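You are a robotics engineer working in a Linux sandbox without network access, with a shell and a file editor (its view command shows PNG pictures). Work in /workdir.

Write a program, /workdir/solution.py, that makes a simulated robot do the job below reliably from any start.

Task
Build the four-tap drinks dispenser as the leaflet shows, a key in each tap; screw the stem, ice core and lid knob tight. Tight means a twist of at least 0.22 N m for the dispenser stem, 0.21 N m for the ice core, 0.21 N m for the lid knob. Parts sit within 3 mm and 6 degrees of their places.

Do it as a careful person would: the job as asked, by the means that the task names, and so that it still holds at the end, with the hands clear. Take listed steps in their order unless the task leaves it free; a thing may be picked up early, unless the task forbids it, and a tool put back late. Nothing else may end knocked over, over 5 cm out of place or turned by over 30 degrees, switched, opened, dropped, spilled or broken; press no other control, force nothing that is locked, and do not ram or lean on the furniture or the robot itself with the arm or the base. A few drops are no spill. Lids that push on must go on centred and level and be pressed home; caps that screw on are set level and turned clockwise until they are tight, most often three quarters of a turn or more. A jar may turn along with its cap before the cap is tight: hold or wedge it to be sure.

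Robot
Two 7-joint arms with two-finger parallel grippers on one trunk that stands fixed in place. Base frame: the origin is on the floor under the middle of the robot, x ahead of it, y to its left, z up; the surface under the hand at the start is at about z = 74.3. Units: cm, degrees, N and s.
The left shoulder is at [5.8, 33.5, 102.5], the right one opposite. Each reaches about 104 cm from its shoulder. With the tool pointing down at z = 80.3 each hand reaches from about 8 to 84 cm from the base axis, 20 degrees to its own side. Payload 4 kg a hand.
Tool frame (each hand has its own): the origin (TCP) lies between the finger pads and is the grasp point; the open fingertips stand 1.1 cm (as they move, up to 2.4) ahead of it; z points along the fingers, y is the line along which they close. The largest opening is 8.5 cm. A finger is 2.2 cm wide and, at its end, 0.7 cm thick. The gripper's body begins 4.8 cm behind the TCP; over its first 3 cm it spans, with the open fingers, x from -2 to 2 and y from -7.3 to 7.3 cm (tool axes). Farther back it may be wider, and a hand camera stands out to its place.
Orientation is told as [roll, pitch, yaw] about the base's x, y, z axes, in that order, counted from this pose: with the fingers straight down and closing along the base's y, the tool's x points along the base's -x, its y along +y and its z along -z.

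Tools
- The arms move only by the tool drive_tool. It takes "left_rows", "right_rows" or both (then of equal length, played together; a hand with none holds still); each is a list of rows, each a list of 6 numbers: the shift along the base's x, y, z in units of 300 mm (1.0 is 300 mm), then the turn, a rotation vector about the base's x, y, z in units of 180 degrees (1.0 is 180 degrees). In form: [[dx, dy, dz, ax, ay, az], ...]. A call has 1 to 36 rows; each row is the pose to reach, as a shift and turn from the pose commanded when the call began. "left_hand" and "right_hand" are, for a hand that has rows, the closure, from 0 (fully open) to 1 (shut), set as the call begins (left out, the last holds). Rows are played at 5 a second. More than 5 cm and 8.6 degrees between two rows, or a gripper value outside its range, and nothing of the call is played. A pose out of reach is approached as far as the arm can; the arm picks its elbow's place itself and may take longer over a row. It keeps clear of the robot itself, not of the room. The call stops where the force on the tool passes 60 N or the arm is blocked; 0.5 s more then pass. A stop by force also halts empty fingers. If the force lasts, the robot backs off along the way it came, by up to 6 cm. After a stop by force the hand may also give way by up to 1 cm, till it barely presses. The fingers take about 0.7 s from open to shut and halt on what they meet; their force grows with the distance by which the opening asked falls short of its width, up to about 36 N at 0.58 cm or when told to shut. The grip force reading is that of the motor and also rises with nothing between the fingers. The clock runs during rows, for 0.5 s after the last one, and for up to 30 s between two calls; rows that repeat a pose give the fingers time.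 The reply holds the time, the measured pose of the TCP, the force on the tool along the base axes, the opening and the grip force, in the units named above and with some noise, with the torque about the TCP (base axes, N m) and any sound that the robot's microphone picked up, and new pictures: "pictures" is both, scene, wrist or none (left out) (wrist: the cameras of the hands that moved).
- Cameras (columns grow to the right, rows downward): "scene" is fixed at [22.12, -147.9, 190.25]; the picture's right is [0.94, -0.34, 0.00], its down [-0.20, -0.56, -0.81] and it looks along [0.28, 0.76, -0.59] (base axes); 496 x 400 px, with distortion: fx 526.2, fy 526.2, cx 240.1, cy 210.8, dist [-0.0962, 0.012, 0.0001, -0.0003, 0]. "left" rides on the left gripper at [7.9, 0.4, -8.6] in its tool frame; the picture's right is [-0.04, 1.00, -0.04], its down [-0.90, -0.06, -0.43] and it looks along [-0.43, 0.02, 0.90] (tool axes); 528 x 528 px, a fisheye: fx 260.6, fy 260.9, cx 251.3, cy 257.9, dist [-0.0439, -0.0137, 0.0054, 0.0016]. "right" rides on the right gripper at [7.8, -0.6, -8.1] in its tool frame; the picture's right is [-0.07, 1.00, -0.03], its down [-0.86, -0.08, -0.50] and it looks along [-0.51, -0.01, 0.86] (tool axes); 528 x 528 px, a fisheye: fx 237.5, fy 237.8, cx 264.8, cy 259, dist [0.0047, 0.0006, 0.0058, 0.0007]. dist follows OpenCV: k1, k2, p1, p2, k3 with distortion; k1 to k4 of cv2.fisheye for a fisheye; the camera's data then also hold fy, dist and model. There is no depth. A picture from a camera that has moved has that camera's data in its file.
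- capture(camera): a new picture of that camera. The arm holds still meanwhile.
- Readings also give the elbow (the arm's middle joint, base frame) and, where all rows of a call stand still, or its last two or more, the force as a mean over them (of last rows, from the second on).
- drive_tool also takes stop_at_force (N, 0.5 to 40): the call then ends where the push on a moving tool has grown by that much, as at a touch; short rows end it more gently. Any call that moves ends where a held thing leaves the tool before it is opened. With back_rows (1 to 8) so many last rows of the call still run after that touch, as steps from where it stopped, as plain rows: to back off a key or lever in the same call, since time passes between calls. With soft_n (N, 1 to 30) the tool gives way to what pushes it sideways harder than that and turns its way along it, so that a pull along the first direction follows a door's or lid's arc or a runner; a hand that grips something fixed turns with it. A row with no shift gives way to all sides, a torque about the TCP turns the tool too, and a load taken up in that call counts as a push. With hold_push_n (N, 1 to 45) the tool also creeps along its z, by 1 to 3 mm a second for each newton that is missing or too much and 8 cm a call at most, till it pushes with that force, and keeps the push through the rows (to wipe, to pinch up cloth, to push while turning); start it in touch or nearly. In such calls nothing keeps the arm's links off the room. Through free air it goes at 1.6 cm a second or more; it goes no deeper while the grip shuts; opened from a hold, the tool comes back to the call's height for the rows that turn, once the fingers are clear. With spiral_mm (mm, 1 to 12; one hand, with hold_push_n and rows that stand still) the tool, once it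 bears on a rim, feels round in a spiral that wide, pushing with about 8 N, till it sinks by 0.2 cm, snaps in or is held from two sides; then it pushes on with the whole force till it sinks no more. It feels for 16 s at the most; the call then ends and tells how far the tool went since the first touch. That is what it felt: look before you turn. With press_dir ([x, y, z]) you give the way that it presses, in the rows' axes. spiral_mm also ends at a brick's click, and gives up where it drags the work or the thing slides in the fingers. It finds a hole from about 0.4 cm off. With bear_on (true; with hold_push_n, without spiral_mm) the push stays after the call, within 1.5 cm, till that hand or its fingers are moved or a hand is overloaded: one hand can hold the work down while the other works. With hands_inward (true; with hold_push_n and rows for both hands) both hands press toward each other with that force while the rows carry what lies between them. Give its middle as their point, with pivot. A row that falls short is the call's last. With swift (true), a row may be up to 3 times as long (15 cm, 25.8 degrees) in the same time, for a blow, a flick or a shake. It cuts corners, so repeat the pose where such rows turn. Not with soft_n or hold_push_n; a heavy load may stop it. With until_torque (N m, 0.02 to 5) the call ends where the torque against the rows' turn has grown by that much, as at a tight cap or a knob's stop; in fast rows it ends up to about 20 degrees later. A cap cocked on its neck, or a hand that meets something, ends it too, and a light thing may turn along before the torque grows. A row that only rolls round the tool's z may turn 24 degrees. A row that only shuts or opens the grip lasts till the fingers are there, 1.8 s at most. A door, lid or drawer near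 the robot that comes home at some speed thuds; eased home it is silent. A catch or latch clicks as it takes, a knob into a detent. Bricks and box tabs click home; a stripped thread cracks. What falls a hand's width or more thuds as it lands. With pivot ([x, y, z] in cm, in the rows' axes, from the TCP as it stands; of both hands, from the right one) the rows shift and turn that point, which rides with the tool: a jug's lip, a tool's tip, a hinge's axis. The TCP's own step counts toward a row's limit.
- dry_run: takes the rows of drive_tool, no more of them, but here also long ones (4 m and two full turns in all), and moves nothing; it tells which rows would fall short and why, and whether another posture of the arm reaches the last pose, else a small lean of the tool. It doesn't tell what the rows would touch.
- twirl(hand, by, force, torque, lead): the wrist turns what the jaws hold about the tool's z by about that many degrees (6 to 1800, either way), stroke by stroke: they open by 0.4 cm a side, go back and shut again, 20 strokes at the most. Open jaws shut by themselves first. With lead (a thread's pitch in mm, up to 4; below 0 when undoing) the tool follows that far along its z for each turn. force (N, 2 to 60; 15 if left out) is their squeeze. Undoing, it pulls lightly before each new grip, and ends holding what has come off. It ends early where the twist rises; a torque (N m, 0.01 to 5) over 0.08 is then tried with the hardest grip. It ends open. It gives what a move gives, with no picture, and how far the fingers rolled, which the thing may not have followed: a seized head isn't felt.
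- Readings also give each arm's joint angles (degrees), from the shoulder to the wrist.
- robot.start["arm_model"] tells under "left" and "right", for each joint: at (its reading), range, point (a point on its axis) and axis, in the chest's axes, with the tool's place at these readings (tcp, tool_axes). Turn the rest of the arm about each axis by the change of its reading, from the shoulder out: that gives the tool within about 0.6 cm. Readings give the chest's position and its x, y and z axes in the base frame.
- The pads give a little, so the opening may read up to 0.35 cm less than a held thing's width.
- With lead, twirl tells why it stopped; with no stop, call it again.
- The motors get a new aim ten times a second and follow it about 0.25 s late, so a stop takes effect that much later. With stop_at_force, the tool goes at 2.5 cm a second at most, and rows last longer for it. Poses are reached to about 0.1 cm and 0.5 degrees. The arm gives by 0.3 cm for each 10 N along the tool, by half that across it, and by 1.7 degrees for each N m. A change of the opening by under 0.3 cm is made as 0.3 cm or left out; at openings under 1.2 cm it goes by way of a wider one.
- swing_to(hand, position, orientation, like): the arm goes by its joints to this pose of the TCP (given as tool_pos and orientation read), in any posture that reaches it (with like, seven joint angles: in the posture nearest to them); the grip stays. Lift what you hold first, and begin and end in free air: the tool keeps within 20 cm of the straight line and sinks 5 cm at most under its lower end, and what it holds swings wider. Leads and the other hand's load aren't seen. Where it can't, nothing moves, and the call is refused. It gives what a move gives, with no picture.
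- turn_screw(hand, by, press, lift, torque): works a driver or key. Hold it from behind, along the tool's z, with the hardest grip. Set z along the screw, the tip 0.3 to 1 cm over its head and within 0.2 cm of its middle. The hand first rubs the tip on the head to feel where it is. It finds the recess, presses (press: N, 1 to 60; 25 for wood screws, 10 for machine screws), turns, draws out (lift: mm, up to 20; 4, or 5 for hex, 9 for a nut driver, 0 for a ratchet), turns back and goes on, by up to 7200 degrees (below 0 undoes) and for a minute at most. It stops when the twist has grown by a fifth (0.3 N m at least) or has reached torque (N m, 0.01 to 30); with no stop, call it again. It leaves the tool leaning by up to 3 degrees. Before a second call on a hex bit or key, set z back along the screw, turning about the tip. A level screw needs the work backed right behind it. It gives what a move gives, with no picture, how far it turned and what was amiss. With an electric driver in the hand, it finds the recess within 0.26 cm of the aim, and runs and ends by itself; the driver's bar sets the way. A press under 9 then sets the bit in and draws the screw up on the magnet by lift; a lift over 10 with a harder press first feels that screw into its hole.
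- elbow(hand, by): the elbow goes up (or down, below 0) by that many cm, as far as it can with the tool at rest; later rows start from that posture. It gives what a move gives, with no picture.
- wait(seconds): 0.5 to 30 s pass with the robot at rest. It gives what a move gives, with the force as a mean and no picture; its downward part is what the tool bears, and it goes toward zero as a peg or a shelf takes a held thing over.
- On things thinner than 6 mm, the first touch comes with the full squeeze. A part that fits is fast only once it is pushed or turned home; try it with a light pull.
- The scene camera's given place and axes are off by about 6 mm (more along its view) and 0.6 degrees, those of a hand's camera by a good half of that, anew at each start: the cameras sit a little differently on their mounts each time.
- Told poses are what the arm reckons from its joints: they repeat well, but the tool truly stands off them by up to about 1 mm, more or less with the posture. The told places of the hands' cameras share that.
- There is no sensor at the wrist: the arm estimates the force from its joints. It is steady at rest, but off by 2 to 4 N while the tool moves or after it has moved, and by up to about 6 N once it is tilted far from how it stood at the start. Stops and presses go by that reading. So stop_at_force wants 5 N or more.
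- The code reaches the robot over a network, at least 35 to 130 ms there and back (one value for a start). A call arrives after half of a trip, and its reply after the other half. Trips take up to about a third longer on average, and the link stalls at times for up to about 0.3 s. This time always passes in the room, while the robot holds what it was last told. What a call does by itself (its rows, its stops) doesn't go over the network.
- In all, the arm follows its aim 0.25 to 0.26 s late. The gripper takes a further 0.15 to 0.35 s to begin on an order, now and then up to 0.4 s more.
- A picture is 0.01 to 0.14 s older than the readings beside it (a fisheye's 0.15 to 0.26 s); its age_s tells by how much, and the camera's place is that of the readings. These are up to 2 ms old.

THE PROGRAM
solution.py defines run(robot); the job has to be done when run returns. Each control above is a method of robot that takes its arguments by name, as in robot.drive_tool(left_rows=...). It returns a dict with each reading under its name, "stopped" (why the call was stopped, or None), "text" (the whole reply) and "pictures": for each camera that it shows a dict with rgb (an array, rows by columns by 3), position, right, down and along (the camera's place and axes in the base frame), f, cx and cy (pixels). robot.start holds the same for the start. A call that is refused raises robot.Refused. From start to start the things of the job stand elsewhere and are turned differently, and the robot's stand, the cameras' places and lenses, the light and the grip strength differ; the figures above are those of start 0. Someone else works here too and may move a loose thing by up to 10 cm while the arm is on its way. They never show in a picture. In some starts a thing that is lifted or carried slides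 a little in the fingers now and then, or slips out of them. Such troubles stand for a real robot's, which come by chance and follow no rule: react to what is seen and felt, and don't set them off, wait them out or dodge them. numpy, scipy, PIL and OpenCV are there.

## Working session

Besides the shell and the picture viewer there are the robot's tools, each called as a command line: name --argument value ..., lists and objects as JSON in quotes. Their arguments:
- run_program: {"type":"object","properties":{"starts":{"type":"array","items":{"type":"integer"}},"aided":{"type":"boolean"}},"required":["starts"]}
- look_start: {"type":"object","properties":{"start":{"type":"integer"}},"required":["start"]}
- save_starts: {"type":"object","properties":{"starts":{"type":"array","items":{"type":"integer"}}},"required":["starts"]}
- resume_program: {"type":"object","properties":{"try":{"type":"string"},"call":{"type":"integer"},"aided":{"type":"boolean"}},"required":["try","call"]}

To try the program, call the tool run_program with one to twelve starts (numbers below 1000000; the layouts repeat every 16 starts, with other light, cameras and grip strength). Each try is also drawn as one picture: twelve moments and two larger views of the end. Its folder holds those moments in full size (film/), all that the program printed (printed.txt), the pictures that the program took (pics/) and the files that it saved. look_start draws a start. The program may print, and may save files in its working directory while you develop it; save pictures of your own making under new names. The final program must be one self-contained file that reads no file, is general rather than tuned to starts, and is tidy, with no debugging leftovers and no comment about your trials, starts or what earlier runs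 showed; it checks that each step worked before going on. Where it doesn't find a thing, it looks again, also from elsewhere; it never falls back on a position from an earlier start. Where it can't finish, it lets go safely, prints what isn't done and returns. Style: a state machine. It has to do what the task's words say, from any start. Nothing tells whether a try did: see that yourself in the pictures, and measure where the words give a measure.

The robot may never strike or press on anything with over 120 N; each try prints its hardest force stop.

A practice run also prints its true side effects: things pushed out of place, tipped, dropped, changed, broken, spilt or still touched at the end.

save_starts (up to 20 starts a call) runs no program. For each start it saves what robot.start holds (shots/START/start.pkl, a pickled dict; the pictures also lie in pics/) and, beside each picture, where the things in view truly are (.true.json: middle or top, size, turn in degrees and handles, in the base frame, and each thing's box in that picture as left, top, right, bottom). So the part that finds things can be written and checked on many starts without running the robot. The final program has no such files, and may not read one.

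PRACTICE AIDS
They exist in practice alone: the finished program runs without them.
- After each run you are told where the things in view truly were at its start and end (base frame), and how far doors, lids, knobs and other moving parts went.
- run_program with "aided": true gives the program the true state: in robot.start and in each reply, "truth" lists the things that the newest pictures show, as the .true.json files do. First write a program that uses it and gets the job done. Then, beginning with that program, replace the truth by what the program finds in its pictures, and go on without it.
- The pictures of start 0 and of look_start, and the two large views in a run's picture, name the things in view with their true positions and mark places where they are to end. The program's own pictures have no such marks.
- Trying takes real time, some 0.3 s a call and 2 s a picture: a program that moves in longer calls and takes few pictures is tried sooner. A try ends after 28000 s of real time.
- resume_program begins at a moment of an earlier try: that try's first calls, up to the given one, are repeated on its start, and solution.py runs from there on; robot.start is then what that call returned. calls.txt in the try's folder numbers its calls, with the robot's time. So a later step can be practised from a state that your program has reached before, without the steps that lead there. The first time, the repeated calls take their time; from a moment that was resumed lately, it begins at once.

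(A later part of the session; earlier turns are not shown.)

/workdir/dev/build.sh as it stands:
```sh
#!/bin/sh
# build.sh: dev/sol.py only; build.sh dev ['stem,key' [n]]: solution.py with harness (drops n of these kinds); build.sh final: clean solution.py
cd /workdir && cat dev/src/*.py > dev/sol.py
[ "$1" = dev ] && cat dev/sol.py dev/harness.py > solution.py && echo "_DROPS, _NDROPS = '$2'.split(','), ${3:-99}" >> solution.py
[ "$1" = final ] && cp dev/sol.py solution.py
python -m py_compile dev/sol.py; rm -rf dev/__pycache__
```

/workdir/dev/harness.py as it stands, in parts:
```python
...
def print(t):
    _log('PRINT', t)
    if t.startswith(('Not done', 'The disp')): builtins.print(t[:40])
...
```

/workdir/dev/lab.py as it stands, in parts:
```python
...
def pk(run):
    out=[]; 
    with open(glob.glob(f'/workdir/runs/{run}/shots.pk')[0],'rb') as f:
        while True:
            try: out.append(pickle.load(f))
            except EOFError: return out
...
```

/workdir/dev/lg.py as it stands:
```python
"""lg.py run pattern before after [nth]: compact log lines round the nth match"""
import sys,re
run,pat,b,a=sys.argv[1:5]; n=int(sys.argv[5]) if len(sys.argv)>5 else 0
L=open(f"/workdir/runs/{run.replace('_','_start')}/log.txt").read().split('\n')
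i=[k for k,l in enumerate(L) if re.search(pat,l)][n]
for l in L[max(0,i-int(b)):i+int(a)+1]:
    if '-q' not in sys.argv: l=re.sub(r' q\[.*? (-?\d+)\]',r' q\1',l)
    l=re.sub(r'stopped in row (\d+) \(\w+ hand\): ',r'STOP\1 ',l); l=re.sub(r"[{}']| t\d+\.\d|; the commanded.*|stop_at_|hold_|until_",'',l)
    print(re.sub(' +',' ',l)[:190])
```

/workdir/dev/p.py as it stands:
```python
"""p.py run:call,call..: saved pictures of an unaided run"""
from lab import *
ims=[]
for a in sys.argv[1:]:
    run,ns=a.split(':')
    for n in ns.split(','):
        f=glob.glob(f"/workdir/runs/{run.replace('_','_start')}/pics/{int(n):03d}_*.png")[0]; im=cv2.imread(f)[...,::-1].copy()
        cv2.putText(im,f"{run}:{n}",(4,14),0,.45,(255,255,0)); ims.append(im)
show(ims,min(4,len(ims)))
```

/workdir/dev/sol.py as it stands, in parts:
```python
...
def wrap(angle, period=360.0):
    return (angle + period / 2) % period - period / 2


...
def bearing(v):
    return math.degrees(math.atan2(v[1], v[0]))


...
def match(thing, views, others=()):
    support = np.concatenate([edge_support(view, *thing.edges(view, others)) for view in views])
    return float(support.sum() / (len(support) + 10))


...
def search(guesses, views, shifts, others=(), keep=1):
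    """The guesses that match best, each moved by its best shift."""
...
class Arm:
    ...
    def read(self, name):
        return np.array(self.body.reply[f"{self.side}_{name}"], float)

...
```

View /workdir/pics/m.png

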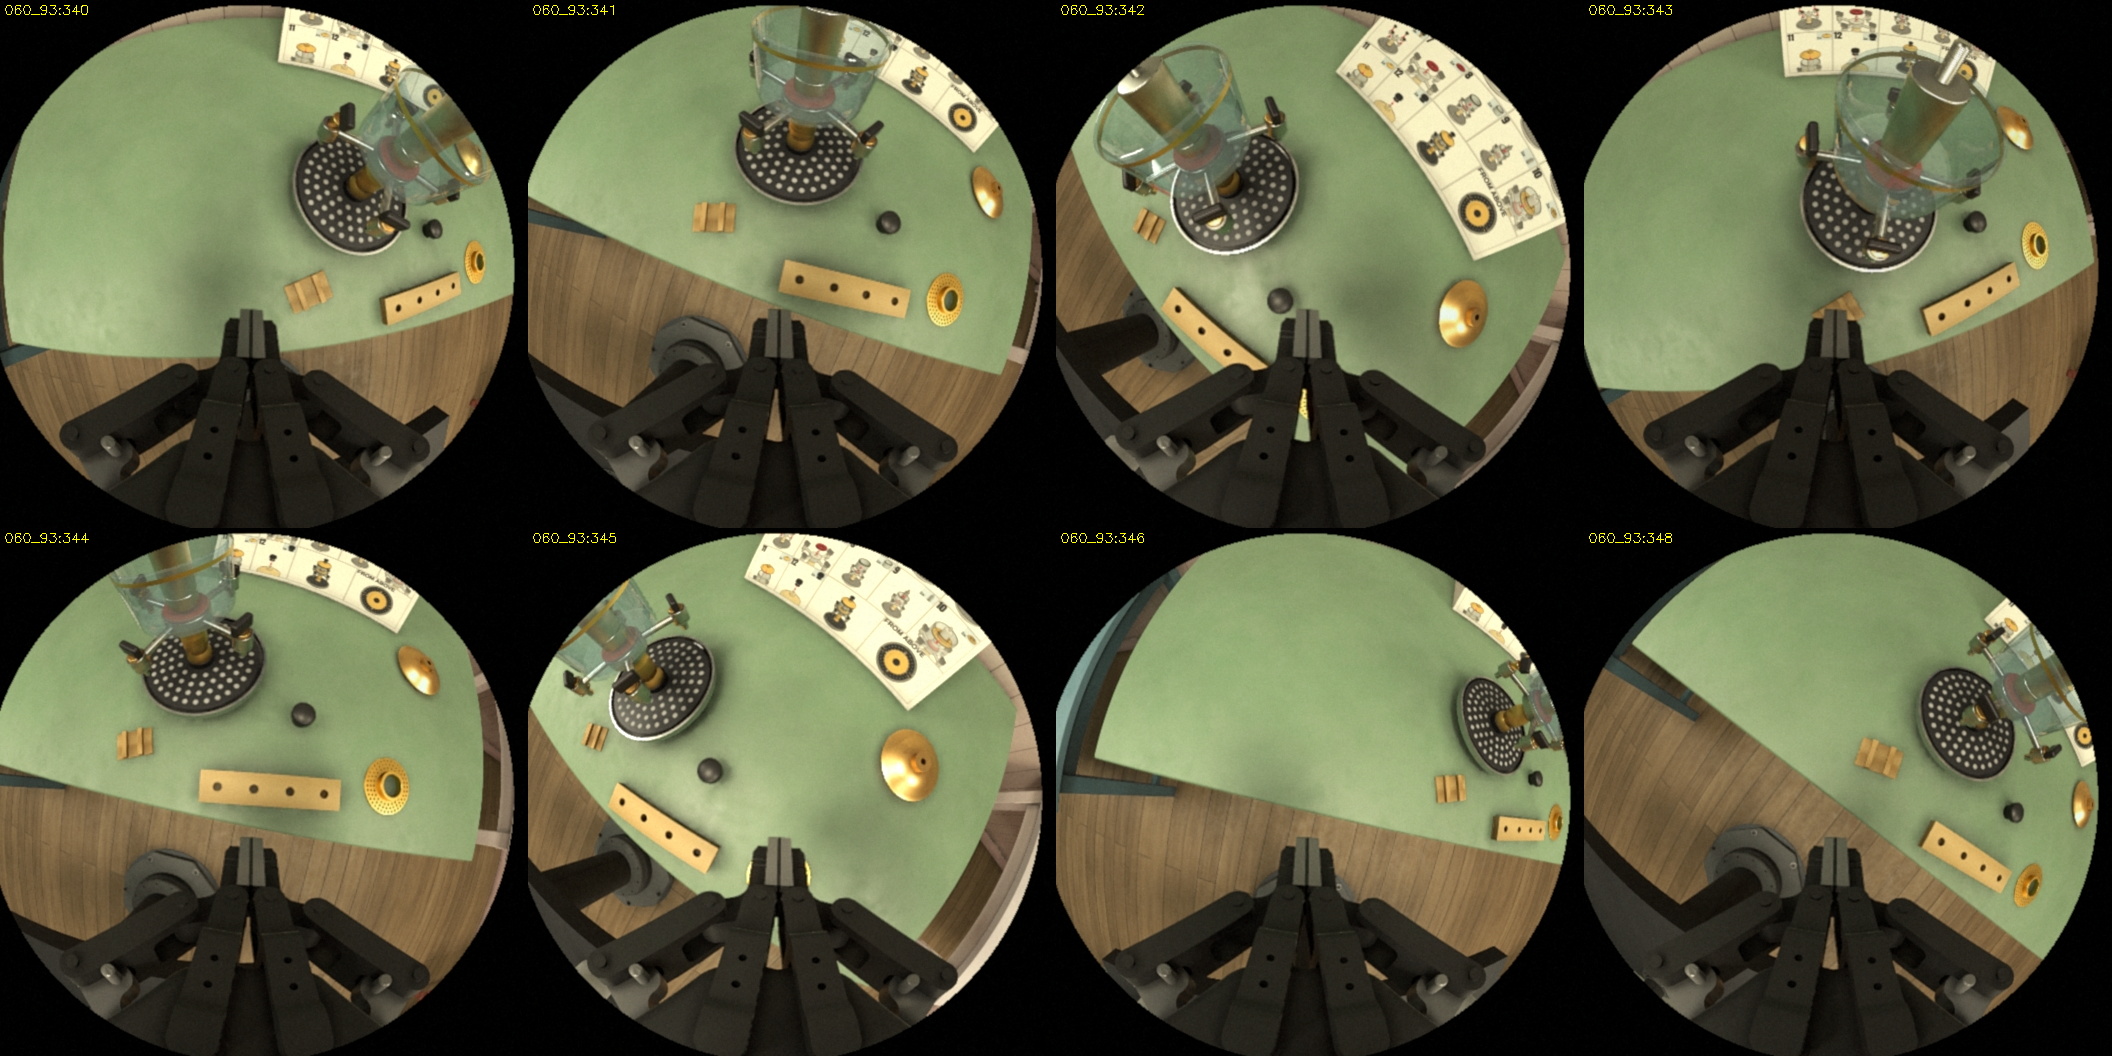

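```bash
cd /workdir/dev; python p.py 060_93:284,285,286,288,297,299,300,301,310,311,314,317; sed -n 200,262p ../runs/060_start93/calls.txt | awk '{printf "%s:%s ",$1,$2}'; grep -n '"key"\|"tap"\|key from above\|TAP_' -A3 src/30_shapes.py | head -60
```

```text
200:577.9 201:580.3 202:584.8 203:586.8 204:588.0 205:589.8 206:594.2 207:595.0 208:597.4 209:601.9 210:604.1 211:605.3 212:607.1 213:612.0 214:612.8 215:615.2 216:619.7 217:621.7 218:622.9 219:624.7 220:629.6 221:630.5 222:632.9 223:637.5 224:639.7 225:641.5 226:643.3 227:648.1 228:648.9 229:651.5 230:656.3 231:658.5 232:659.7 233:661.9 234:662.9 235:663.7 236:666.1 237:667.3 238:669.5 239:671.0 240:675.4 241:679.5 242:682.8 243:687.3 244:698.4 245:701.0 246:703.8 247:705.5 248:710.3 249:712.9 250:715.5 251:716.7 252:720.1 253:724.6 254:727.9 255:732.4 256:744.3 257:747.1 258:750.2 259:767.7 260:769.8 261:770.8 262:775.9 140:TAP_RADIUS, TAP_FLOOR = 6.85, 1.9
141:TAPS = [frame(TAP_RADIUS * heading(a), turn(UP * a)) for a in (0, 90, 180, 270)]
142-KEY_SHANK = Lathe([(0, 0), (0.46, 0), (0.46, 1.8), (0.72, 1.8), (0.72, 2.0), (0, 2.0)], [(0.46, 0), (0.72, 2.0)])
143-
144-SHAPES = {
--
162:    "tap": Shape(STEEL, Lathe([(0.57, 1.9), (0.92, 1.9), (0.92, 3.6), (0.57, 3.6)], [(0.92, 3.6), (0.57, 3.6)],
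163-                              outline=False)),
164:    "key": Shape(BLACK, Box(1.2, 0.33, 2.15, 3.55, 0.22), KEY_SHANK, folds=2, leans=(104, 81)),
165:    "key from above": Shape(BLACK, Blade(1.2, 0.33, 2.15, 3.58, 0.24), KEY_SHANK, folds=2),
166-    "seal": Shape(RUBBER, Lathe(
167-        [(0.54, 0), (2.28, 0), (2.28, 0.5), (0.54, 0.5)], [(2.28, 0), (2.28, 0.5), (0.54, 0.5)])),
168-    "globe": Shape(GLASS, Lathe(
```

View /workdir/pics/m.png

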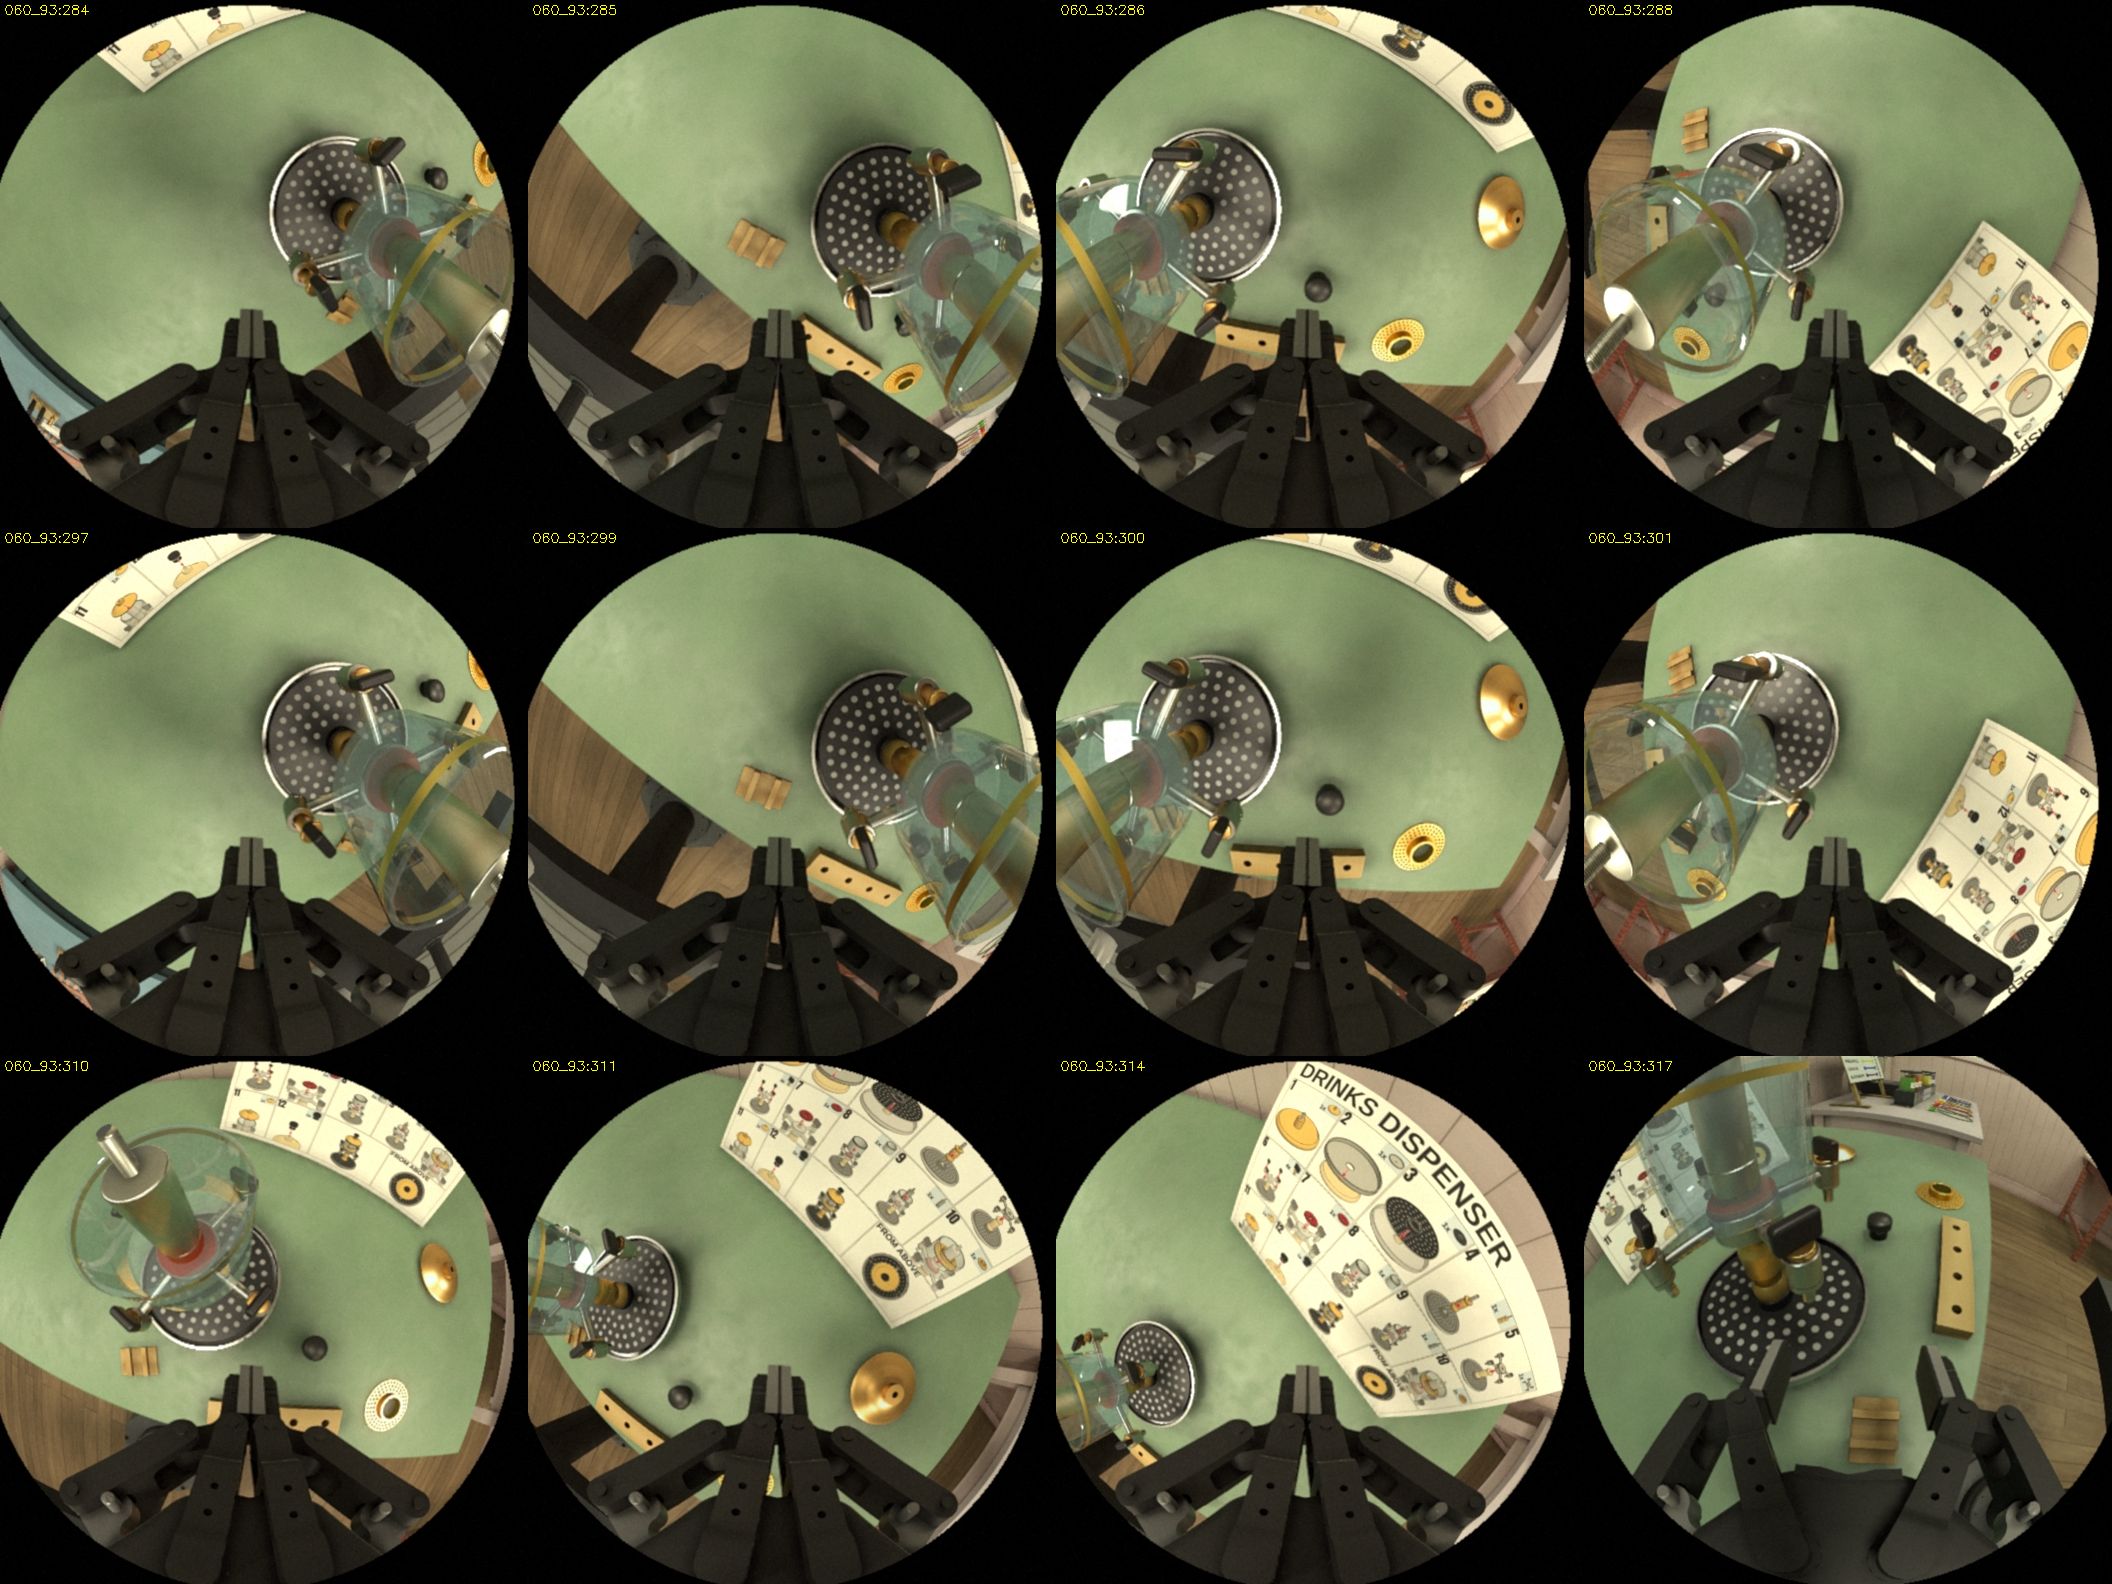

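```bash
cd /workdir; cat dev/t_jolt.py; ls dev
```

```text
from lab import *
import re
for d in sorted(glob.glob(f'/workdir/runs/{sys.argv[1]}_*')):
    run=os.path.basename(d)
    try: L=open(d+'/log.txt').read().split('\n'); P=pk(run)
    except Exception: continue
    i=[k for k,l in enumerate(L) if l.startswith('PLAN ice core') and 'seat' in l]
    if not i: continue
    out=[]; prev=None
    for l in L[i[-1]+1:]:
        if 'KEYS' in l or l.startswith('PLAN'): break
        m=re.search(r'\[([^\]]*)\] \[([^\]]*)\] F\[([^\]]*)\] T\[([^\]]*)\].* (-?\d+)\]',l)
        if not m: continue
        if 'until_torque' in l: out.append(f"{abs(int(m[5])-int(prev[5]))}({float(m[1].split()[2])-float(prev[1].split()[2]):+.2f})")
        prev=m
    def keys(s):
        T=s['truth'] or []; r=[t for t in T if t['name']=='tap ring']
        if not r: return None
        return {int(round((bearing(np.subtract(t['centre'],r[0]['centre']))-r[0]['yaw'])/90))%4:round(float(wrap(t['yaw']-r[0]['yaw'],90))) for t in T if t['name']=='tap key' and t['centre'][2]>r[0]['centre'][2]}
    n=[k for k,s in enumerate(P) if s['kind']=='ice core' and s['state']=='check' and s['goal'][2,3]>s['z']+3]
    if not n: continue
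    a=next((keys(s) for s in P[n[0]-1::-1] if keys(s)),{}); b=keys(P[n[0]]) or {}
    print(run[:3],run[9:],[b[k]-a.get(k,0) for k in b],' '.join(out[-int(sys.argv[2]) if len(sys.argv)>2 else -3:]))
base.py
build.sh
cal0.py
cal1.py
ev.sh
exp.py
exp1.py
exp10.py
exp2.py
exp3.py
exp4.py
exp5.py
exp6.py
exp7.py
exp8.py
exp9.py
exp_slip.py
harness.py
ins.pkl
ins2.pkl
kg.pkl
lab.py
lg.py
lint.py
mkx.sh
mount0.pkl
p.py
resume.py
sol.py
src
src_048
src_054
src_055
sub.py
t_73.py
t_73b.py
t_73c.py
t_73d.py
t_aim.py
t_ax.py
t_bias.py
t_cal.py
t_col.py
t_core.py
t_end.py
t_f.py
t_find.py
t_gz.py
t_in10.py
t_in11.py
t_in12.py
t_in13.py
t_in9.py
t_ins.py
t_ins2.py
t_ins3.py
t_ins4.py
t_ins5.py
t_ins6.py
t_ins7.py
t_ins8.py
t_j2.py
t_j3.py
t_j4.py
t_jolt.py
t_key.py
t_kg.py
t_kg2.py
t_kg3.py
t_kg4.py
t_kg5.py
t_kn.py
t_ky.py
t_lay.py
t_lid.py
t_lid2.py
t_look.py
t_low.py
t_m.py
t_model.py
t_nud.py
t_off.py
t_ortho.py
t_plan.py
t_reg.py
t_reg2.py
t_row.py
t_s.py
t_sb.py
t_sc.py
t_seal.py
t_slot.py
t_st2.py
t_stray.py
t_syn.py
t_th.py
t_w.py
t_x.py
t_x9.py
t_z.py
throws.py
tq.py
truth.py
v.py
vw.py
x_fast.py
x_lid.py
x_pan.py
x_screw.py
x_seal.py
x_slip.py
x_survey.py
x_where.py
xbase.py
```

```bash
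cd /workdir/dev; cat src/40_fit.py; sed -n 1,139p src/30_shapes.py | grep -n "class \|def " | head -40; sed -n 144,260p src/30_shapes.py
```

```text
# ---------------------------------------------------------------- fitting shapes to pictures

@dataclass(eq=False)
class Thing:
    """A part at its true size, where it is believed to be."""
    kind: str
    pose: np.ndarray
    size: float
    match: float = 0.0

    @property
    def shape(self):
        return SHAPES[self.kind]

    @property
    def at(self):
        return self.pose[:3, 3]

    @property
    def middle(self):
        return self.point(UP * self.shape.height / 2)

    @property
    def top(self):
        return self.point(UP * self.shape.height)

    @property
    def floor(self):
        """The height of its lowest point."""
        return self.point(self.shape.skin)[:, 2].min()

    @property
    def radius(self):
        """How far it reaches from its middle, seen from above."""
        return np.linalg.norm((self.point(self.shape.skin) - self.middle)[:, :2], axis=1).max()

    @property
    def certain(self):
        """Whether it matches the pictures too well to be something else."""
        faint = self.shape.tint == GLASS or (self.kind == "key" and lean(self.pose) > 45)
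        return self.match > (0.31 if faint else 0.42)

    def point(self, local):
        return place(self.pose, np.asarray(local) * self.size)

    def local(self, points):
        return (points - self.at) @ self.pose[:3, :3] / self.size

    def moved(self, pose):
        return Thing(self.kind, pose, self.size)

    def resting(self, spot):
        """The thing as it is turned, resting on a level with its middle over a spot of that level."""
        return self.moved(shifted(self.pose, spot - np.r_[self.middle[:2], self.floor]))

    def pillars(self):
        """Upright pillars (x, y, radius, top) that together enclose the thing."""
        discs = self.shape.discs
        middles, radii = self.point(discs[:, :3]), discs[:, 6] * self.size
        rise = np.linalg.norm(discs[:, 3:6] @ self.pose[:2, :3].T, axis=1)
        pillars = np.unique(np.c_[middles[:, :2], radii, middles[:, 2] + radii * rise].round(2), axis=0)
        step = pillars[:, None] - pillars
        encloses = (np.linalg.norm(step[..., :2], axis=-1) <= step[..., 2]) & (step[..., 3] >= 0)
        return pillars[encloses.sum(0) == 1]

    def share_inside(self, other):
        """How much of the thing's surface lies inside another thing."""
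        skin, eyes = other.local(self.point(self.shape.skin)), 100 * np.vstack([np.eye(3), -np.eye(3)])
        return np.all([other.shape.hides(skin, eye) for eye in eyes], axis=0).mean()

    def edges(self, view, others=()):
        """The edge points that the view shows, and the picture's direction across each."""
        points, tangents = self.shape.edges(self.local(view.eye))
        points, tangents = self.point(points), tangents @ self.pose[:3, :3].T
        shown = view.sees(points)
        for other in others:
            shown &= ~other.shape.hides(other.local(points), other.local(view.eye))
        points = points[shown]
        along = unit(view.project(points + 0.01 * tangents[shown]) - view.project(points))
        return points, along[:, ::-1] * [1, -1]


def edge_support(view, points, across):
    """For each edge point, from -1 to 1: has the picture an edge of that direction there?"""
    doubled = np.stack([across[:, 0] ** 2 - across[:, 1] ** 2, 2 * across[:, 0] * across[:, 1]], -1)
    return (sample(view.directions, view.project(points)) * doubled).sum(-1)


def match(thing, views, others=()):
    support = np.concatenate([edge_support(view, *thing.edges(view, others)) for view in views])
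    return float(support.sum() / (len(support) + 10))


def best(fits):
    return max(fits, key=lambda fit: fit.match)


def shifts_within(reach, step, axes=np.eye(3)[:2]):
    steps = np.arange(-round(reach / step), round(reach / step) + 1) * step
    shifts = np.array(list(product(steps, repeat=len(axes)))) @ axes
    return shifts[np.linalg.norm(shifts, axis=1) <= reach + 1e-6]


def search(guesses, views, shifts, others=(), keep=1):
    """The guesses that match best, each moved by its best shift."""
    found = []
    for guess in guesses:
        total, count = np.zeros(len(shifts)), 10
        for view in views:
            points, across = guess.edges(view, others)
            thin = slice(None, None, len(points) // 150 + 1)
            total += edge_support(view, points[thin] + shifts[:, None], across[thin]).sum(1)
            count += len(points[thin])
        found.append(guess.moved(shifted(guess.pose, shifts[total.argmax()])))
        found[-1].match = total.max() / count
    return sorted(found, key=lambda thing: -thing.match)[:keep]


def pixel_slopes(view, points):
    """How each point's pixel moves with its place: an array of 2 x 3 matrices."""
    return np.stack([view.project(points + 0.01 * e) - view.project(points) for e in np.eye(3)], -1) / 0.01


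def motions(points, pivot, axes=np.eye(3)):
    """How points move per cm along, and per degree about, three axes: 3 x 6 matrices."""
    slides = np.broadcast_to(axes.T, (len(points), 3, 3))
    turns = np.stack([np.cross(axis, points - pivot) for axis in axes], -1)
    return np.concatenate([slides, np.radians(turns)], -1)


def edge_offsets(view, points, across, reach):
    """How many pixels off the nearest clear edge lies from each point, and how clear it is."""
    steps = np.arange(-2 * reach - 1, 2 * reach + 1.1, 0.5)
    line = view.project(points)[:, None] + steps[:, None] * across[:, None]
    along = (across[:, ::-1] * [1, -1])[:, None]
    profile = sum(sample(view.smooth, line + k * along) for k in (-1.2, 0, 1.2)) / 3
    slope = np.linalg.norm(profile[:, 2:] - profile[:, :-2], axis=-1)
    before, here, after = slope[:, :-2], slope[:, 1:-1], slope[:, 2:]
    clear = here ** 2 / (here ** 2 + (view.grain + 1.5) ** 2)
    appeal = clear * here ** 0.4 * np.exp(-0.5 * (steps[2:-2] / reach) ** 2) * ((here >= before) & (here > after))
    peak = np.arange(len(points)), appeal.argmax(1)
    fine = 0.25 * (before - after)[peak] / np.minimum((before + after - 2 * here)[peak], -1e-6)
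    return steps[2:-2][peak[1]] + np.clip(fine, -0.25, 0.25), clear[peak] * (appeal[peak] > 0)


def refine(thing, views, spread, others=(), axes=np.eye(3), pivot=None):
    """Move a thing onto the pictures' edges; spread tells how freely it may shift and turn."""
    pivot = thing.middle if pivot is None else pivot
    stiffness, moved = 1 / np.maximum(spread, 1e-4) ** 2, np.zeros(6)
    for reach in (2.0, 1.5, 1.0, 1.0):
        normal, pull = np.diag(stiffness), -stiffness * moved
        for view in views:
            points, across = thing.edges(view, others)
            if len(points):
                offset, clear = edge_offsets(view, points, across, reach)
                rows = np.einsum("ni,nij,njk->nk", across, pixel_slopes(view, points), motions(points, pivot, axes))
                weight = clear / (1 + (offset / (0.6 * reach)) ** 2) ** 2
                normal, pull = normal + (rows.T * weight) @ rows, pull + (rows.T * weight) @ offset
        step = np.linalg.solve(normal, pull)
        moved += step
        thing = thing.moved(shifted(turned(thing.pose, step[3:] @ axes, pivot), step[:3] @ axes))
        pivot = pivot + step[:3] @ axes
    thing.match = match(thing, views, others)
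    return thing


def settle(thing, views, reach, others=()):
    """The best fit of a resting thing within a level distance of where it is believed to be."""
    step = 1.3 * min(np.linalg.norm(view.eye - thing.middle) / view.focal[0] for view in views)
    turns = thing.shape.turns * np.array([0, -0.5, 0.5]) if thing.shape.folds else [0]
    guesses = [thing.moved(turned(thing.pose, UP * angle)) for angle in turns]
    found = search(guesses, views, shifts_within(reach, step), others)[0]
    return refine(found, views, np.array([0.3, 0.3, 0, 0, 0, 3]), others)


def locate(thing, views, others=()):
    """The best fit, in several views at once, of a thing that may also be higher, lower or tipped."""
    found = search([thing], views, shifts_within(1.05, 0.15, np.eye(3)), others)[0]
    for _ in range(2):
        found = refine(found, views, np.array([0.5, 0.5, 0.5, 6, 6, 6]), others)
    return found


def level_or_cocked(lid, view):
    """The fit of a lid as it is given, unless the view shows clearly that one side rides on the rim."""
    guesses = [lid.moved(turned(lid.pose, 4 * heading(a), lid.at + 4.3 * heading(a - 90))) for a in range(0, 360, 30)]
    level, *cocked = [refine(guess, [view], np.array([0.2, 0.2, 0.3, 1, 1, 0]))
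                      for guess in [lid] + search(guesses, [view], shifts_within(0.6, 0.07), keep=3)]
    return best(cocked) if best(cocked).match > level.match + 0.05 else lid


def refit_held(thing, view, pivot, play):
    """A held thing as it was, unless the view shows that it has slid down or swung about the pivot.

    The play tells how far it can do so, along and about: the pads, the closing line, the vertical.
    """
    closing, play = view.tool[:3, 1], np.array(play, float)
    axes = np.array([unit(np.cross(closing, UP)), closing, UP])
    shares = np.array(list(product(*[np.linspace(-1, 1, 25) if free else [0] for free in play])))
    shares = shares[shares[:, 2] < 0.2]
    slides, swings = (shares * play)[:, :3] @ axes, (shares * play)[:, 3:] @ axes
    points, across = thing.edges(view)
    tried = pivot + slides[:, None] + (points - pivot) @ turn(-swings)
    n = np.argmax(edge_support(view, tried, across).mean(1) - 0.06 * np.linalg.norm(shares, axis=1))
    found = thing.moved(shifted(turned(thing.pose, swings[n], pivot), slides[n]))
    found = refine(found, [view], play / 10, (), axes, pivot + slides[n])
    doubt = min(0.01 + 0.3 * np.linalg.norm(shares[n]), 0.07)
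    return found if found.match > match(thing, [view]) + doubt else thing


def best_views(thing, views, count):
    """The nearest views that show nearly all of a thing."""
    skin = thing.point(thing.shape.skin[::3])
    showing = [view for view in views if view.sees(skin).mean() > 0.85]
    return sorted(showing, key=lambda view: np.linalg.norm(view.eye - thing.middle))[:count]


3:class Lathe:
6:    def __init__(self, profile, circles=(), at=np.eye(4), outline=True):
11:    def edges(self, eye):
33:    def hides(self, points, eye):
52:    def skin(self):
61:    def discs(self):
67:class Box:
70:    def __init__(self, x, y, bottom, top, rounding=0.0):
74:    def edges(self, eye):
88:    def hides(self, points, eye):
93:    def skin(self):
96:    def discs(self):
102:class Blade(Box):
105:    def edges(self, eye):
111:class Shape:
118:    def __init__(self, tint, *solids, folds=0, leans=(12, 24, 36, 48)):
126:    def edges(self, eye):
131:    def hides(self, points, eye):
SHAPES = {
    "foot": Shape(BRASS, Lathe(
        [(0, 0), (6.5, 0), (6.5, 0.8), (6.0, 1.4), (1.13, 1.55), (1.13, 3.9), (0.95, 4.05), (0.4, 4.05), (0.4, 5.4),
         (0, 5.4)], [(6.5, 0), (6.5, 0.8), (1.13, 1.55), (0.95, 4.05), (0.4, 5.4)])),
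    "drip pan": Shape(STEEL, Lathe(
        [(1.22, 0), (8.1, 0), (8.4, 1.5), (8.1, 1.5), (7.8, 0.3), (1.22, 0.3)], [(8.4, 1.5), (8.1, 1.5), (1.22, 0.3)])),
    "drip grid": Shape(BLACK, Lathe(
        [(1.25, 0), (7.6, 0), (7.6, 1.15), (1.8, 1.15), (1.8, 2.3), (1.25, 2.3)],
        [(7.6, 1.15), (1.8, 2.3), (1.25, 2.3)])),
    "stem": Shape(BRASS, Lathe(
        [(0, 0), (1.58, 0), (1.58, 0.6), (1.25, 1.5), (1.5, 3.0), (1.5, 5.2), (1.25, 6.1), (1.68, 6.8), (1.68, 7.35),
         (0.45, 7.35), (0.45, 11.6), (0, 11.6)], [(1.58, 0), (1.68, 7.35), (0.42, 11.6)]), leans=LYING),
    "tap ring": Shape(
        STEEL, Lathe([(0.54, 1.8), (2.43, 1.8), (2.43, 3.6), (0.54, 3.6)], [(2.43, 3.6), (0.54, 3.6)]),
        *[Lathe([(0, 0), (0.35, 0), (0.35, 1.3), (0.92, 1.5), (0.92, 3.6), (0.57, 3.6), (0.57, 1.9), (0, 1.9)],
                [(0.92, 3.6), (0.57, 3.6)], tap, outline=False) for tap in TAPS],
        *[Lathe([(0, 0.9), (0.35, 0.9), (0.35, 4.4), (0, 4.4)], (), tap @ frame(2.7 * UP, turn([0, -90, 0])))
          for tap in TAPS], folds=4, leans=(12, 26)),
    "tap": Shape(STEEL, Lathe([(0.57, 1.9), (0.92, 1.9), (0.92, 3.6), (0.57, 3.6)], [(0.92, 3.6), (0.57, 3.6)],
                              outline=False)),
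    "key": Shape(BLACK, Box(1.2, 0.33, 2.15, 3.55, 0.22), KEY_SHANK, folds=2, leans=(104, 81)),
    "key from above": Shape(BLACK, Blade(1.2, 0.33, 2.15, 3.58, 0.24), KEY_SHANK, folds=2),
    "seal": Shape(RUBBER, Lathe(
        [(0.54, 0), (2.28, 0), (2.28, 0.5), (0.54, 0.5)], [(2.28, 0), (2.28, 0.5), (0.54, 0.5)])),
    "globe": Shape(GLASS, Lathe(
        [(0.54, 0), (4.8, 0), (4.8, 8.1), (4.45, 8.1), (4.45, 0.5), (0.54, 0.5)],
        [(4.8, 7.55), (4.8, 7.15), (4.45, 0.5), (0.54, 0.5)]), leans=(12, 24, 78, 90, 102)),
    "ice core": Shape(STEEL, Lathe(
        [(0, 0), (1.47, 0), (1.47, 9.25), (0.36, 9.25), (0.36, 11.9), (0, 11.9)],
        [(1.5, 0), (1.42, 9.25), (0.3, 11.9)]), leans=LYING),
    "strainer": Shape(BRASS, Lathe(
        [(1.63, 0), (4.1, 0), (4.1, 0.2), (2.03, 0.2), (2.03, 1.5), (1.63, 1.5)],
        [(4.1, 0.2), (2.03, 0.2), (2.03, 1.5), (1.63, 1.5)])),
    "lid": Shape(BRASS, Lathe(
        [(0.45, 0), (4.3, 0), (4.3, 0.6), (5.05, 0.6), (5.05, 0.9), (3.6, 1.8), (1.32, 2.5), (1.32, 3.7), (0.45, 3.7)],
        [(5.05, 0.9), (1.32, 2.5), (1.32, 3.7), (0.45, 3.7)])),
    "knob": Shape(BLACK, Lathe(
        [(0, 0), (1.08, 0), (1.08, 1.4), (1.5, 1.7), (1.5, 2.6), (1.1, 2.95), (0, 3.0)],
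        [(1.08, 0), (1.5, 1.7), (1.5, 2.6)]), leans=(90, 76, 180)),
    "key block": Shape(WOOD, Box(8.5, 1.9, 0, 1.7), folds=2),
    "seal rest": Shape(WOOD, Lathe([(0, 0), (4.0, 0), (4.0, 1.1), (0, 1.1)])),
}
KEY_SLOTS = [(x, 0, 0.4) for x in (-6.4, -2.13, 2.13, 6.4)]
```

```bash
cd /workdir/dev; head -3 exp7.py exp8.py exp9.py exp10.py x_fast.py | cut -c1-200; cat > t_tot.py <<'E'
from lab import *
import re
for d in sorted(sum([glob.glob(f'/workdir/runs/{a}_*') for a in sys.argv[1:]],[])):
    run=os.path.basename(d)
    try: L=open(d+'/log.txt').read().split('\n'); P=pk(run)
    except Exception: continue
    n=[k for k,s in enumerate(P) if s['kind']=='ice core' and s['state']=='check' and s['goal'][2,3]>s['z']+3]
    if not n or not P[n[0]]['truth']: continue
    a,b=P[n[0]-1],P[n[0]]
    y=[[t['yaw'] for t in s['truth'] if t['name']=='ice core'] for s in(a,b)]
    rows=[l for l in L if (m:=re.match(r' *c(\d+) ',l)) and a['call']<=int(m[1])<=b['call']]
    q=[int(re.search(r' (-?\d+)\]',l[l.index(' q['):])[1]) for l in rows]; g=[float(re.search(r' g([\d.]+)/',l)[1]) for l in rows]
    st=[abs(q[i]-q[i-1]) for i in range(1,len(q)) if g[i]<3.4 and g[i-1]<3.4 and abs(q[i]-q[i-1])>3]
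    def keys(s):
        T=s['truth'] or []; r=[t for t in T if t['name']=='tap ring']
        if not r: return None
        return {int(round((bearing(np.subtract(t['centre'],r[0]['centre']))-r[0]['yaw'])/90))%4:round(float(wrap(t['yaw']-r[0]['yaw'],90))) for t in T if t['name']=='tap key' and t['centre'][2]>r[0]['centre'][2]}
    ka=next((keys(s) for s in P[n[0]-1::-1] if keys(s)),{}); kb=keys(b) or {}
    j=max([abs(kb[k]-ka.get(k,0)) for k in kb]+[0])
    print(run[:3],run[9:],f"size {b['size']:.3f}",'true',round((y[0][0]-y[1][0])%360) if all(y) else None,'jolt',j,len(kb),st)
E
python t_tot.py 047 055 | cut -c1-150
```

```text
==> exp7.py <==

def run(robot):
    import pickle

==> exp8.py <==
def run(robot):
    x=X(robot); arm=x.arm; x.tell('start'); home=np.r_[60.98,-12.82,arm.pose[2,3]]
    def regrip(gap=0, roll=140):

==> exp9.py <==
def run(robot):
    x=X(robot); arm=x.arm; x.see(); home=np.r_[60.98,-12.82,arm.pose[2,3]-0.1]; P=dict(pictures='scene')
    def regrip(gap=0, roll=140, dz=0):

==> exp10.py <==
def run(robot):
    x=X(robot); arm=x.arm; arm.ask_gap(arm.gap); x.tell('start'); w=arm.gap
    for rep in range(45):

==> x_fast.py <==

_W = dict(on=False, last={}, tag='')
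def _see(body):
047 64 size 0.999 true 250 jolt 2 4 [111, 241, 241, 240, 18, 10, 7, 8]
047 66 size 0.981 true 27 jolt 1 4 [134, 247, 246, 245, 125, 7, 7]
047 68 size 1.037 true 113 jolt 29 4 [124, 241, 240, 137, 240, 11, 55, 7, 14, 7, 8]
047 70 size 0.983 true 210 jolt 1 4 [127, 246, 247, 247, 246, 53, 8, 7]
047 71 size 0.998 true 116 jolt 0 4 [126, 245, 244, 244, 212, 7, 7, 7, 8]
047 74 size 0.979 true 206 jolt 1 4 [126, 247, 170, 11, 246, 245, 106, 16, 7, 8]
047 76 size 0.974 true 119 jolt 8 4 [107, 236, 13, 238, 20, 238, 195, 7, 7, 7]
047 78 size 0.994 true 118 jolt 10 4 [127, 248, 246, 247, 210, 8, 23, 7, 8]
055 81 size 1.041 true 246 jolt 1 4 [127, 210, 6, 213, 6, 209, 6, 213, 5, 5]
055 82 size 0.981 true 30 jolt 1 4 [134, 214, 5, 214, 6, 214, 6, 214, 5, 5]
055 83 size 0.972 true 66 jolt 1 4 [126, 207, 5, 214, 5, 216, 5, 210, 5, 215, 5, 212, 5, 5]
055 84 size 1.037 true 105 jolt 1 4 [124, 203, 5, 204, 5, 204, 6, 204, 4, 5]
055 85 size 1.010 true 61 jolt 0 4 [127, 207, 6, 212, 6, 211, 5, 214, 6, 5]
055 86 size 0.983 true 212 jolt 1 4 [127, 215, 6, 215, 6, 212, 5, 212, 6, 214, 5, 5]
055 87 size 0.999 true 110 jolt 0 4 [126, 208, 6, 213, 6, 214, 5, 210, 4, 5]
055 88 size 1.028 true 182 jolt 1 4 [137, 224, 6, 225, 6, 225, 6, 221, 5, 219, 6, 5]
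055 89 size 1.038 true 165 jolt 1 4 [135, 215, 5, 214, 6, 216, 5, 212, 6, 211, 6, 4]
055 90 size 0.982 true 202 jolt 1 4 [126, 210, 6, 212, 6, 216, 6, 212, 5, 212, 5, 5]
055 91 size 0.987 true 264 jolt 16 4 [113, 209, 6, 215, 6, 216, 5, 216, 6, 213, 5, 5]
```

```bash
cd /workdir/dev; python lg.py 055_91 '^PLAN ice core.*seat' -12 50 | cut -c1-140
```

```text
 fit v[86] stem m0.78 d[ 0.03 -0. -0. ] err[ 0.06 -0.06 0.06] tilt 0
 c197 r 11 [64.98 -22.96 99.22] [-0.2 1.1 -165.2] F[-1.5 -0.5 -1.6] T[0.12 -0.24 -0.2] g3.0/43.2 q-17 
 c198 r 15 force: 6 [65.06 -22.98 97.41] [-0.2 1.2 -165.2] F[-1.6 -1.4 -0.4] T[0.22 -0.15 0.01] g3.0/42.5 q-17 STOP13 the force on the tool 
 c199 r 17 push_n: 5 [64.98 -23.04 97.38] [-0.3 1.3 69.9] F[-2.4 -0.5 3.9] T[-0.34 -0.05 0.12] g3.0/42.9 q-130 
 c200 r 4 [64.97 -23.04 97.38] [-0.3 1.3 69.9] F[-0.5 0.9 -0.3] T[-0.37 -0.09 0.1] g4.37/0.0 q-130 
 c201 r 14 [65.1 -22.9 97.09] [0.6 0.0 -9.6] F[0.0 -0.2 -1.5] T[0.05 0.08 -0.01] g4.37/0.1 q131 
 c202 r 1 [64.99 -22.96 97.37] [-0.4 -0.1 -9.7] F[-0.6 -0.5 -1.8] T[-0.07 -0.18 -0.13] g4.37/0.0 q131 
 c203 r 6 [64.99 -22.96 97.36] [-0.4 -0.1 -9.8] F[-0.4 0.0 -1.6] T[-0.1 -0.15 -0.11] g3.0/20.7 q131 
 c204 r 12 [64.97 -22.99 97.28] [-0.1 0.0 88.2] F[-0.5 -2.0 -0.7] T[0.02 0.03 0.03] g3.0/21.1 q-78 
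 c205 r 6 [64.97 -23.0 97.29] [-0.1 0.0 88.3] F[0.0 -1.1 -2.4] T[-0.02 0.05 0.06] g3.0/41.4 q-78 
 c206 r 3 [64.96 -23.0 97.28] [-0.1 0.0 82.5] F[-0.5 -1.0 0.9] T[0.02 -0.15 -0.02] g3.0/41.4 q-84 
 c207 r 4 [64.96 -22.99 97.24] [-0.2 0.0 82.5] F[-0.9 -0.1 -1.4] T[-0.22 -0.22 -0.14] g4.37/0.0 q-84 
 c208 r 12 [65.09 -23.03 97.27] [0.3 0.0 -44.0] F[0.8 -0.5 -0.7] T[0.13 0.13 0.0] g4.37/0.0 q104 
 c209 r 1 [65.0 -22.96 97.25] [0.2 0.1 -44.2] F[0.4 -0.1 -1.1] T[0.11 -0.05 0.18] g4.37/0.0 q104 
 c210 r 6 [65.0 -22.99 97.14] [0.0 0.3 -43.8] F[0.1 -0.6 -1.1] T[0.13 0.05 0.01] g3.0/20.7 q104 
 c211 r 12 [64.94 -22.98 97.06] [0.0 0.0 54.1] F[-1.5 -0.9 -1.7] T[0.03 -0.25 -0.07] g3.0/21.2 q-111 
 c212 r 6 [64.94 -22.98 97.06] [0.0 0.0 54.1] F[-1.4 -0.5 -1.7] T[0.02 -0.21 -0.02] g3.0/41.2 q-111 
 c213 r 3 [64.94 -22.98 97.06] [0.0 0.0 48.3] F[-1.4 0.7 -1.7] T[-0.17 -0.29 -0.11] g3.0/40.8 q-117 
 c214 r 4 [64.94 -22.99 97.06] [0.0 0.0 48.3] F[-1.5 0.6 -1.9] T[-0.17 -0.29 -0.13] g4.37/0.0 q-117 
 c215 r 14 [64.98 -23.01 97.07] [0.1 -0.1 -45.0] F[-0.1 0.1 -1.2] T[-0.2 -0.02 -0.01] g4.37/0.0 q104 
 c216 r 1 [64.98 -23.02 97.05] [0.1 -0.1 -45.1] F[-0.3 -0.2 -1.0] T[-0.15 -0.1 0.02] g4.37/0.0 q104 
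 c217 r 6 [64.99 -23.01 97.08] [0.2 -0.1 -45.1] F[0.1 0.0 -0.8] T[-0.19 -0.11 0.02] g2.96/16.1 q104 
 c218 r 12 [64.97 -22.95 97.02] [-0.3 0.1 52.9] F[0.6 0.0 1.0] T[-0.19 0.16 -0.07] g2.96/17.1 q-112 
 c219 r 6 [64.97 -22.95 97.02] [-0.3 0.1 52.8] F[0.4 0.0 1.6] T[-0.2 0.15 -0.03] g2.96/41.3 q-113 
 c220 r 3 [64.97 -22.95 97.02] [-0.3 0.1 46.9] F[-0.5 0.3 1.9] T[-0.17 -0.1 0.13] g2.96/41.2 q-118 
 c221 r 4 [65.0 -22.95 96.92] [-0.3 0.1 46.9] F[-0.5 -0.3 -0.3] T[0.12 -0.05 0.06] g4.37/0.0 q-118 
 c222 r 14 [64.96 -22.99 96.84] [0.2 -0.2 -44.6] F[-1.2 -0.2 -0.8] T[-0.12 -0.02 -0.04] g4.37/0.0 q104 
 c223 r 1 [64.97 -23.04 96.92] [0.1 -0.2 -44.9] F[-1.6 -0.7 -1.2] T[-0.02 -0.11 0.02] g4.37/0.2 q104 
 c224 r 6 [65.01 -23.01 96.95] [0.1 0.1 -44.8] F[-0.3 0.7 -0.7] T[0.21 -0.22 0.04] g2.96/20.7 q104 
 c225 r 12 [64.95 -22.97 96.87] [-0.2 -0.2 52.9] F[0.6 1.4 0.4] T[0.04 0.04 0.01] g2.96/21.0 q-112 
 c226 r 6 [64.95 -22.97 96.87] [-0.2 -0.3 52.8] F[1.0 1.6 0.3] T[0.02 0.03 -0.01] g2.96/40.8 q-112 
 c227 r 3 [64.94 -22.97 96.87] [-0.2 -0.3 47.2] F[1.2 2.0 1.9] T[-0.1 0.01 0.07] g2.96/41.3 q-118 
 c228 r 4 [64.92 -23.02 96.82] [-0.3 -0.3 46.7] F[-1.0 -0.4 -1.3] T[-0.08 0.03 0.08] g4.37/0.0 q-118 
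 c229 r 14 [64.96 -23.07 96.8] [0.2 0.3 -45.0] F[0.6 -0.6 -2.1] T[-0.1 -0.1 0.04] g4.37/0.0 q103 
 c230 r 1 [65.0 -23.06 96.76] [0.2 0.1 -45.0] F[0.0 -2.0 -2.2] T[0.16 -0.16 -0.12] g4.37/0.1 q103 
 c231 r 6 [65.04 -23.01 96.78] [-0.1 -0.1 -45.0] F[0.9 -1.6 -2.1] T[0.02 -0.18 -0.15] g2.96/20.5 q103 
 c232 r 12 [64.94 -23.01 96.73] [-0.2 -0.1 52.7] F[-0.3 0.6 0.7] T[-0.08 -0.03 -0.01] g2.96/18.1 q-110 
 c233 r 6 [64.94 -23.01 96.73] [-0.2 -0.1 52.7] F[-0.2 0.5 0.8] T[-0.08 -0.01 -0.02] g2.96/41.4 q-110 
 c234 r 3 [64.93 -23.01 96.73] [-0.1 -0.1 47.6] F[0.2 -0.8 1.5] T[0.03 0.18 0.29] g2.96/41.2 q-115 
```

```bash
cd /workdir/dev; cp ../solution.py final_060.py; ./build.sh dev
```

```text
(no output)
```

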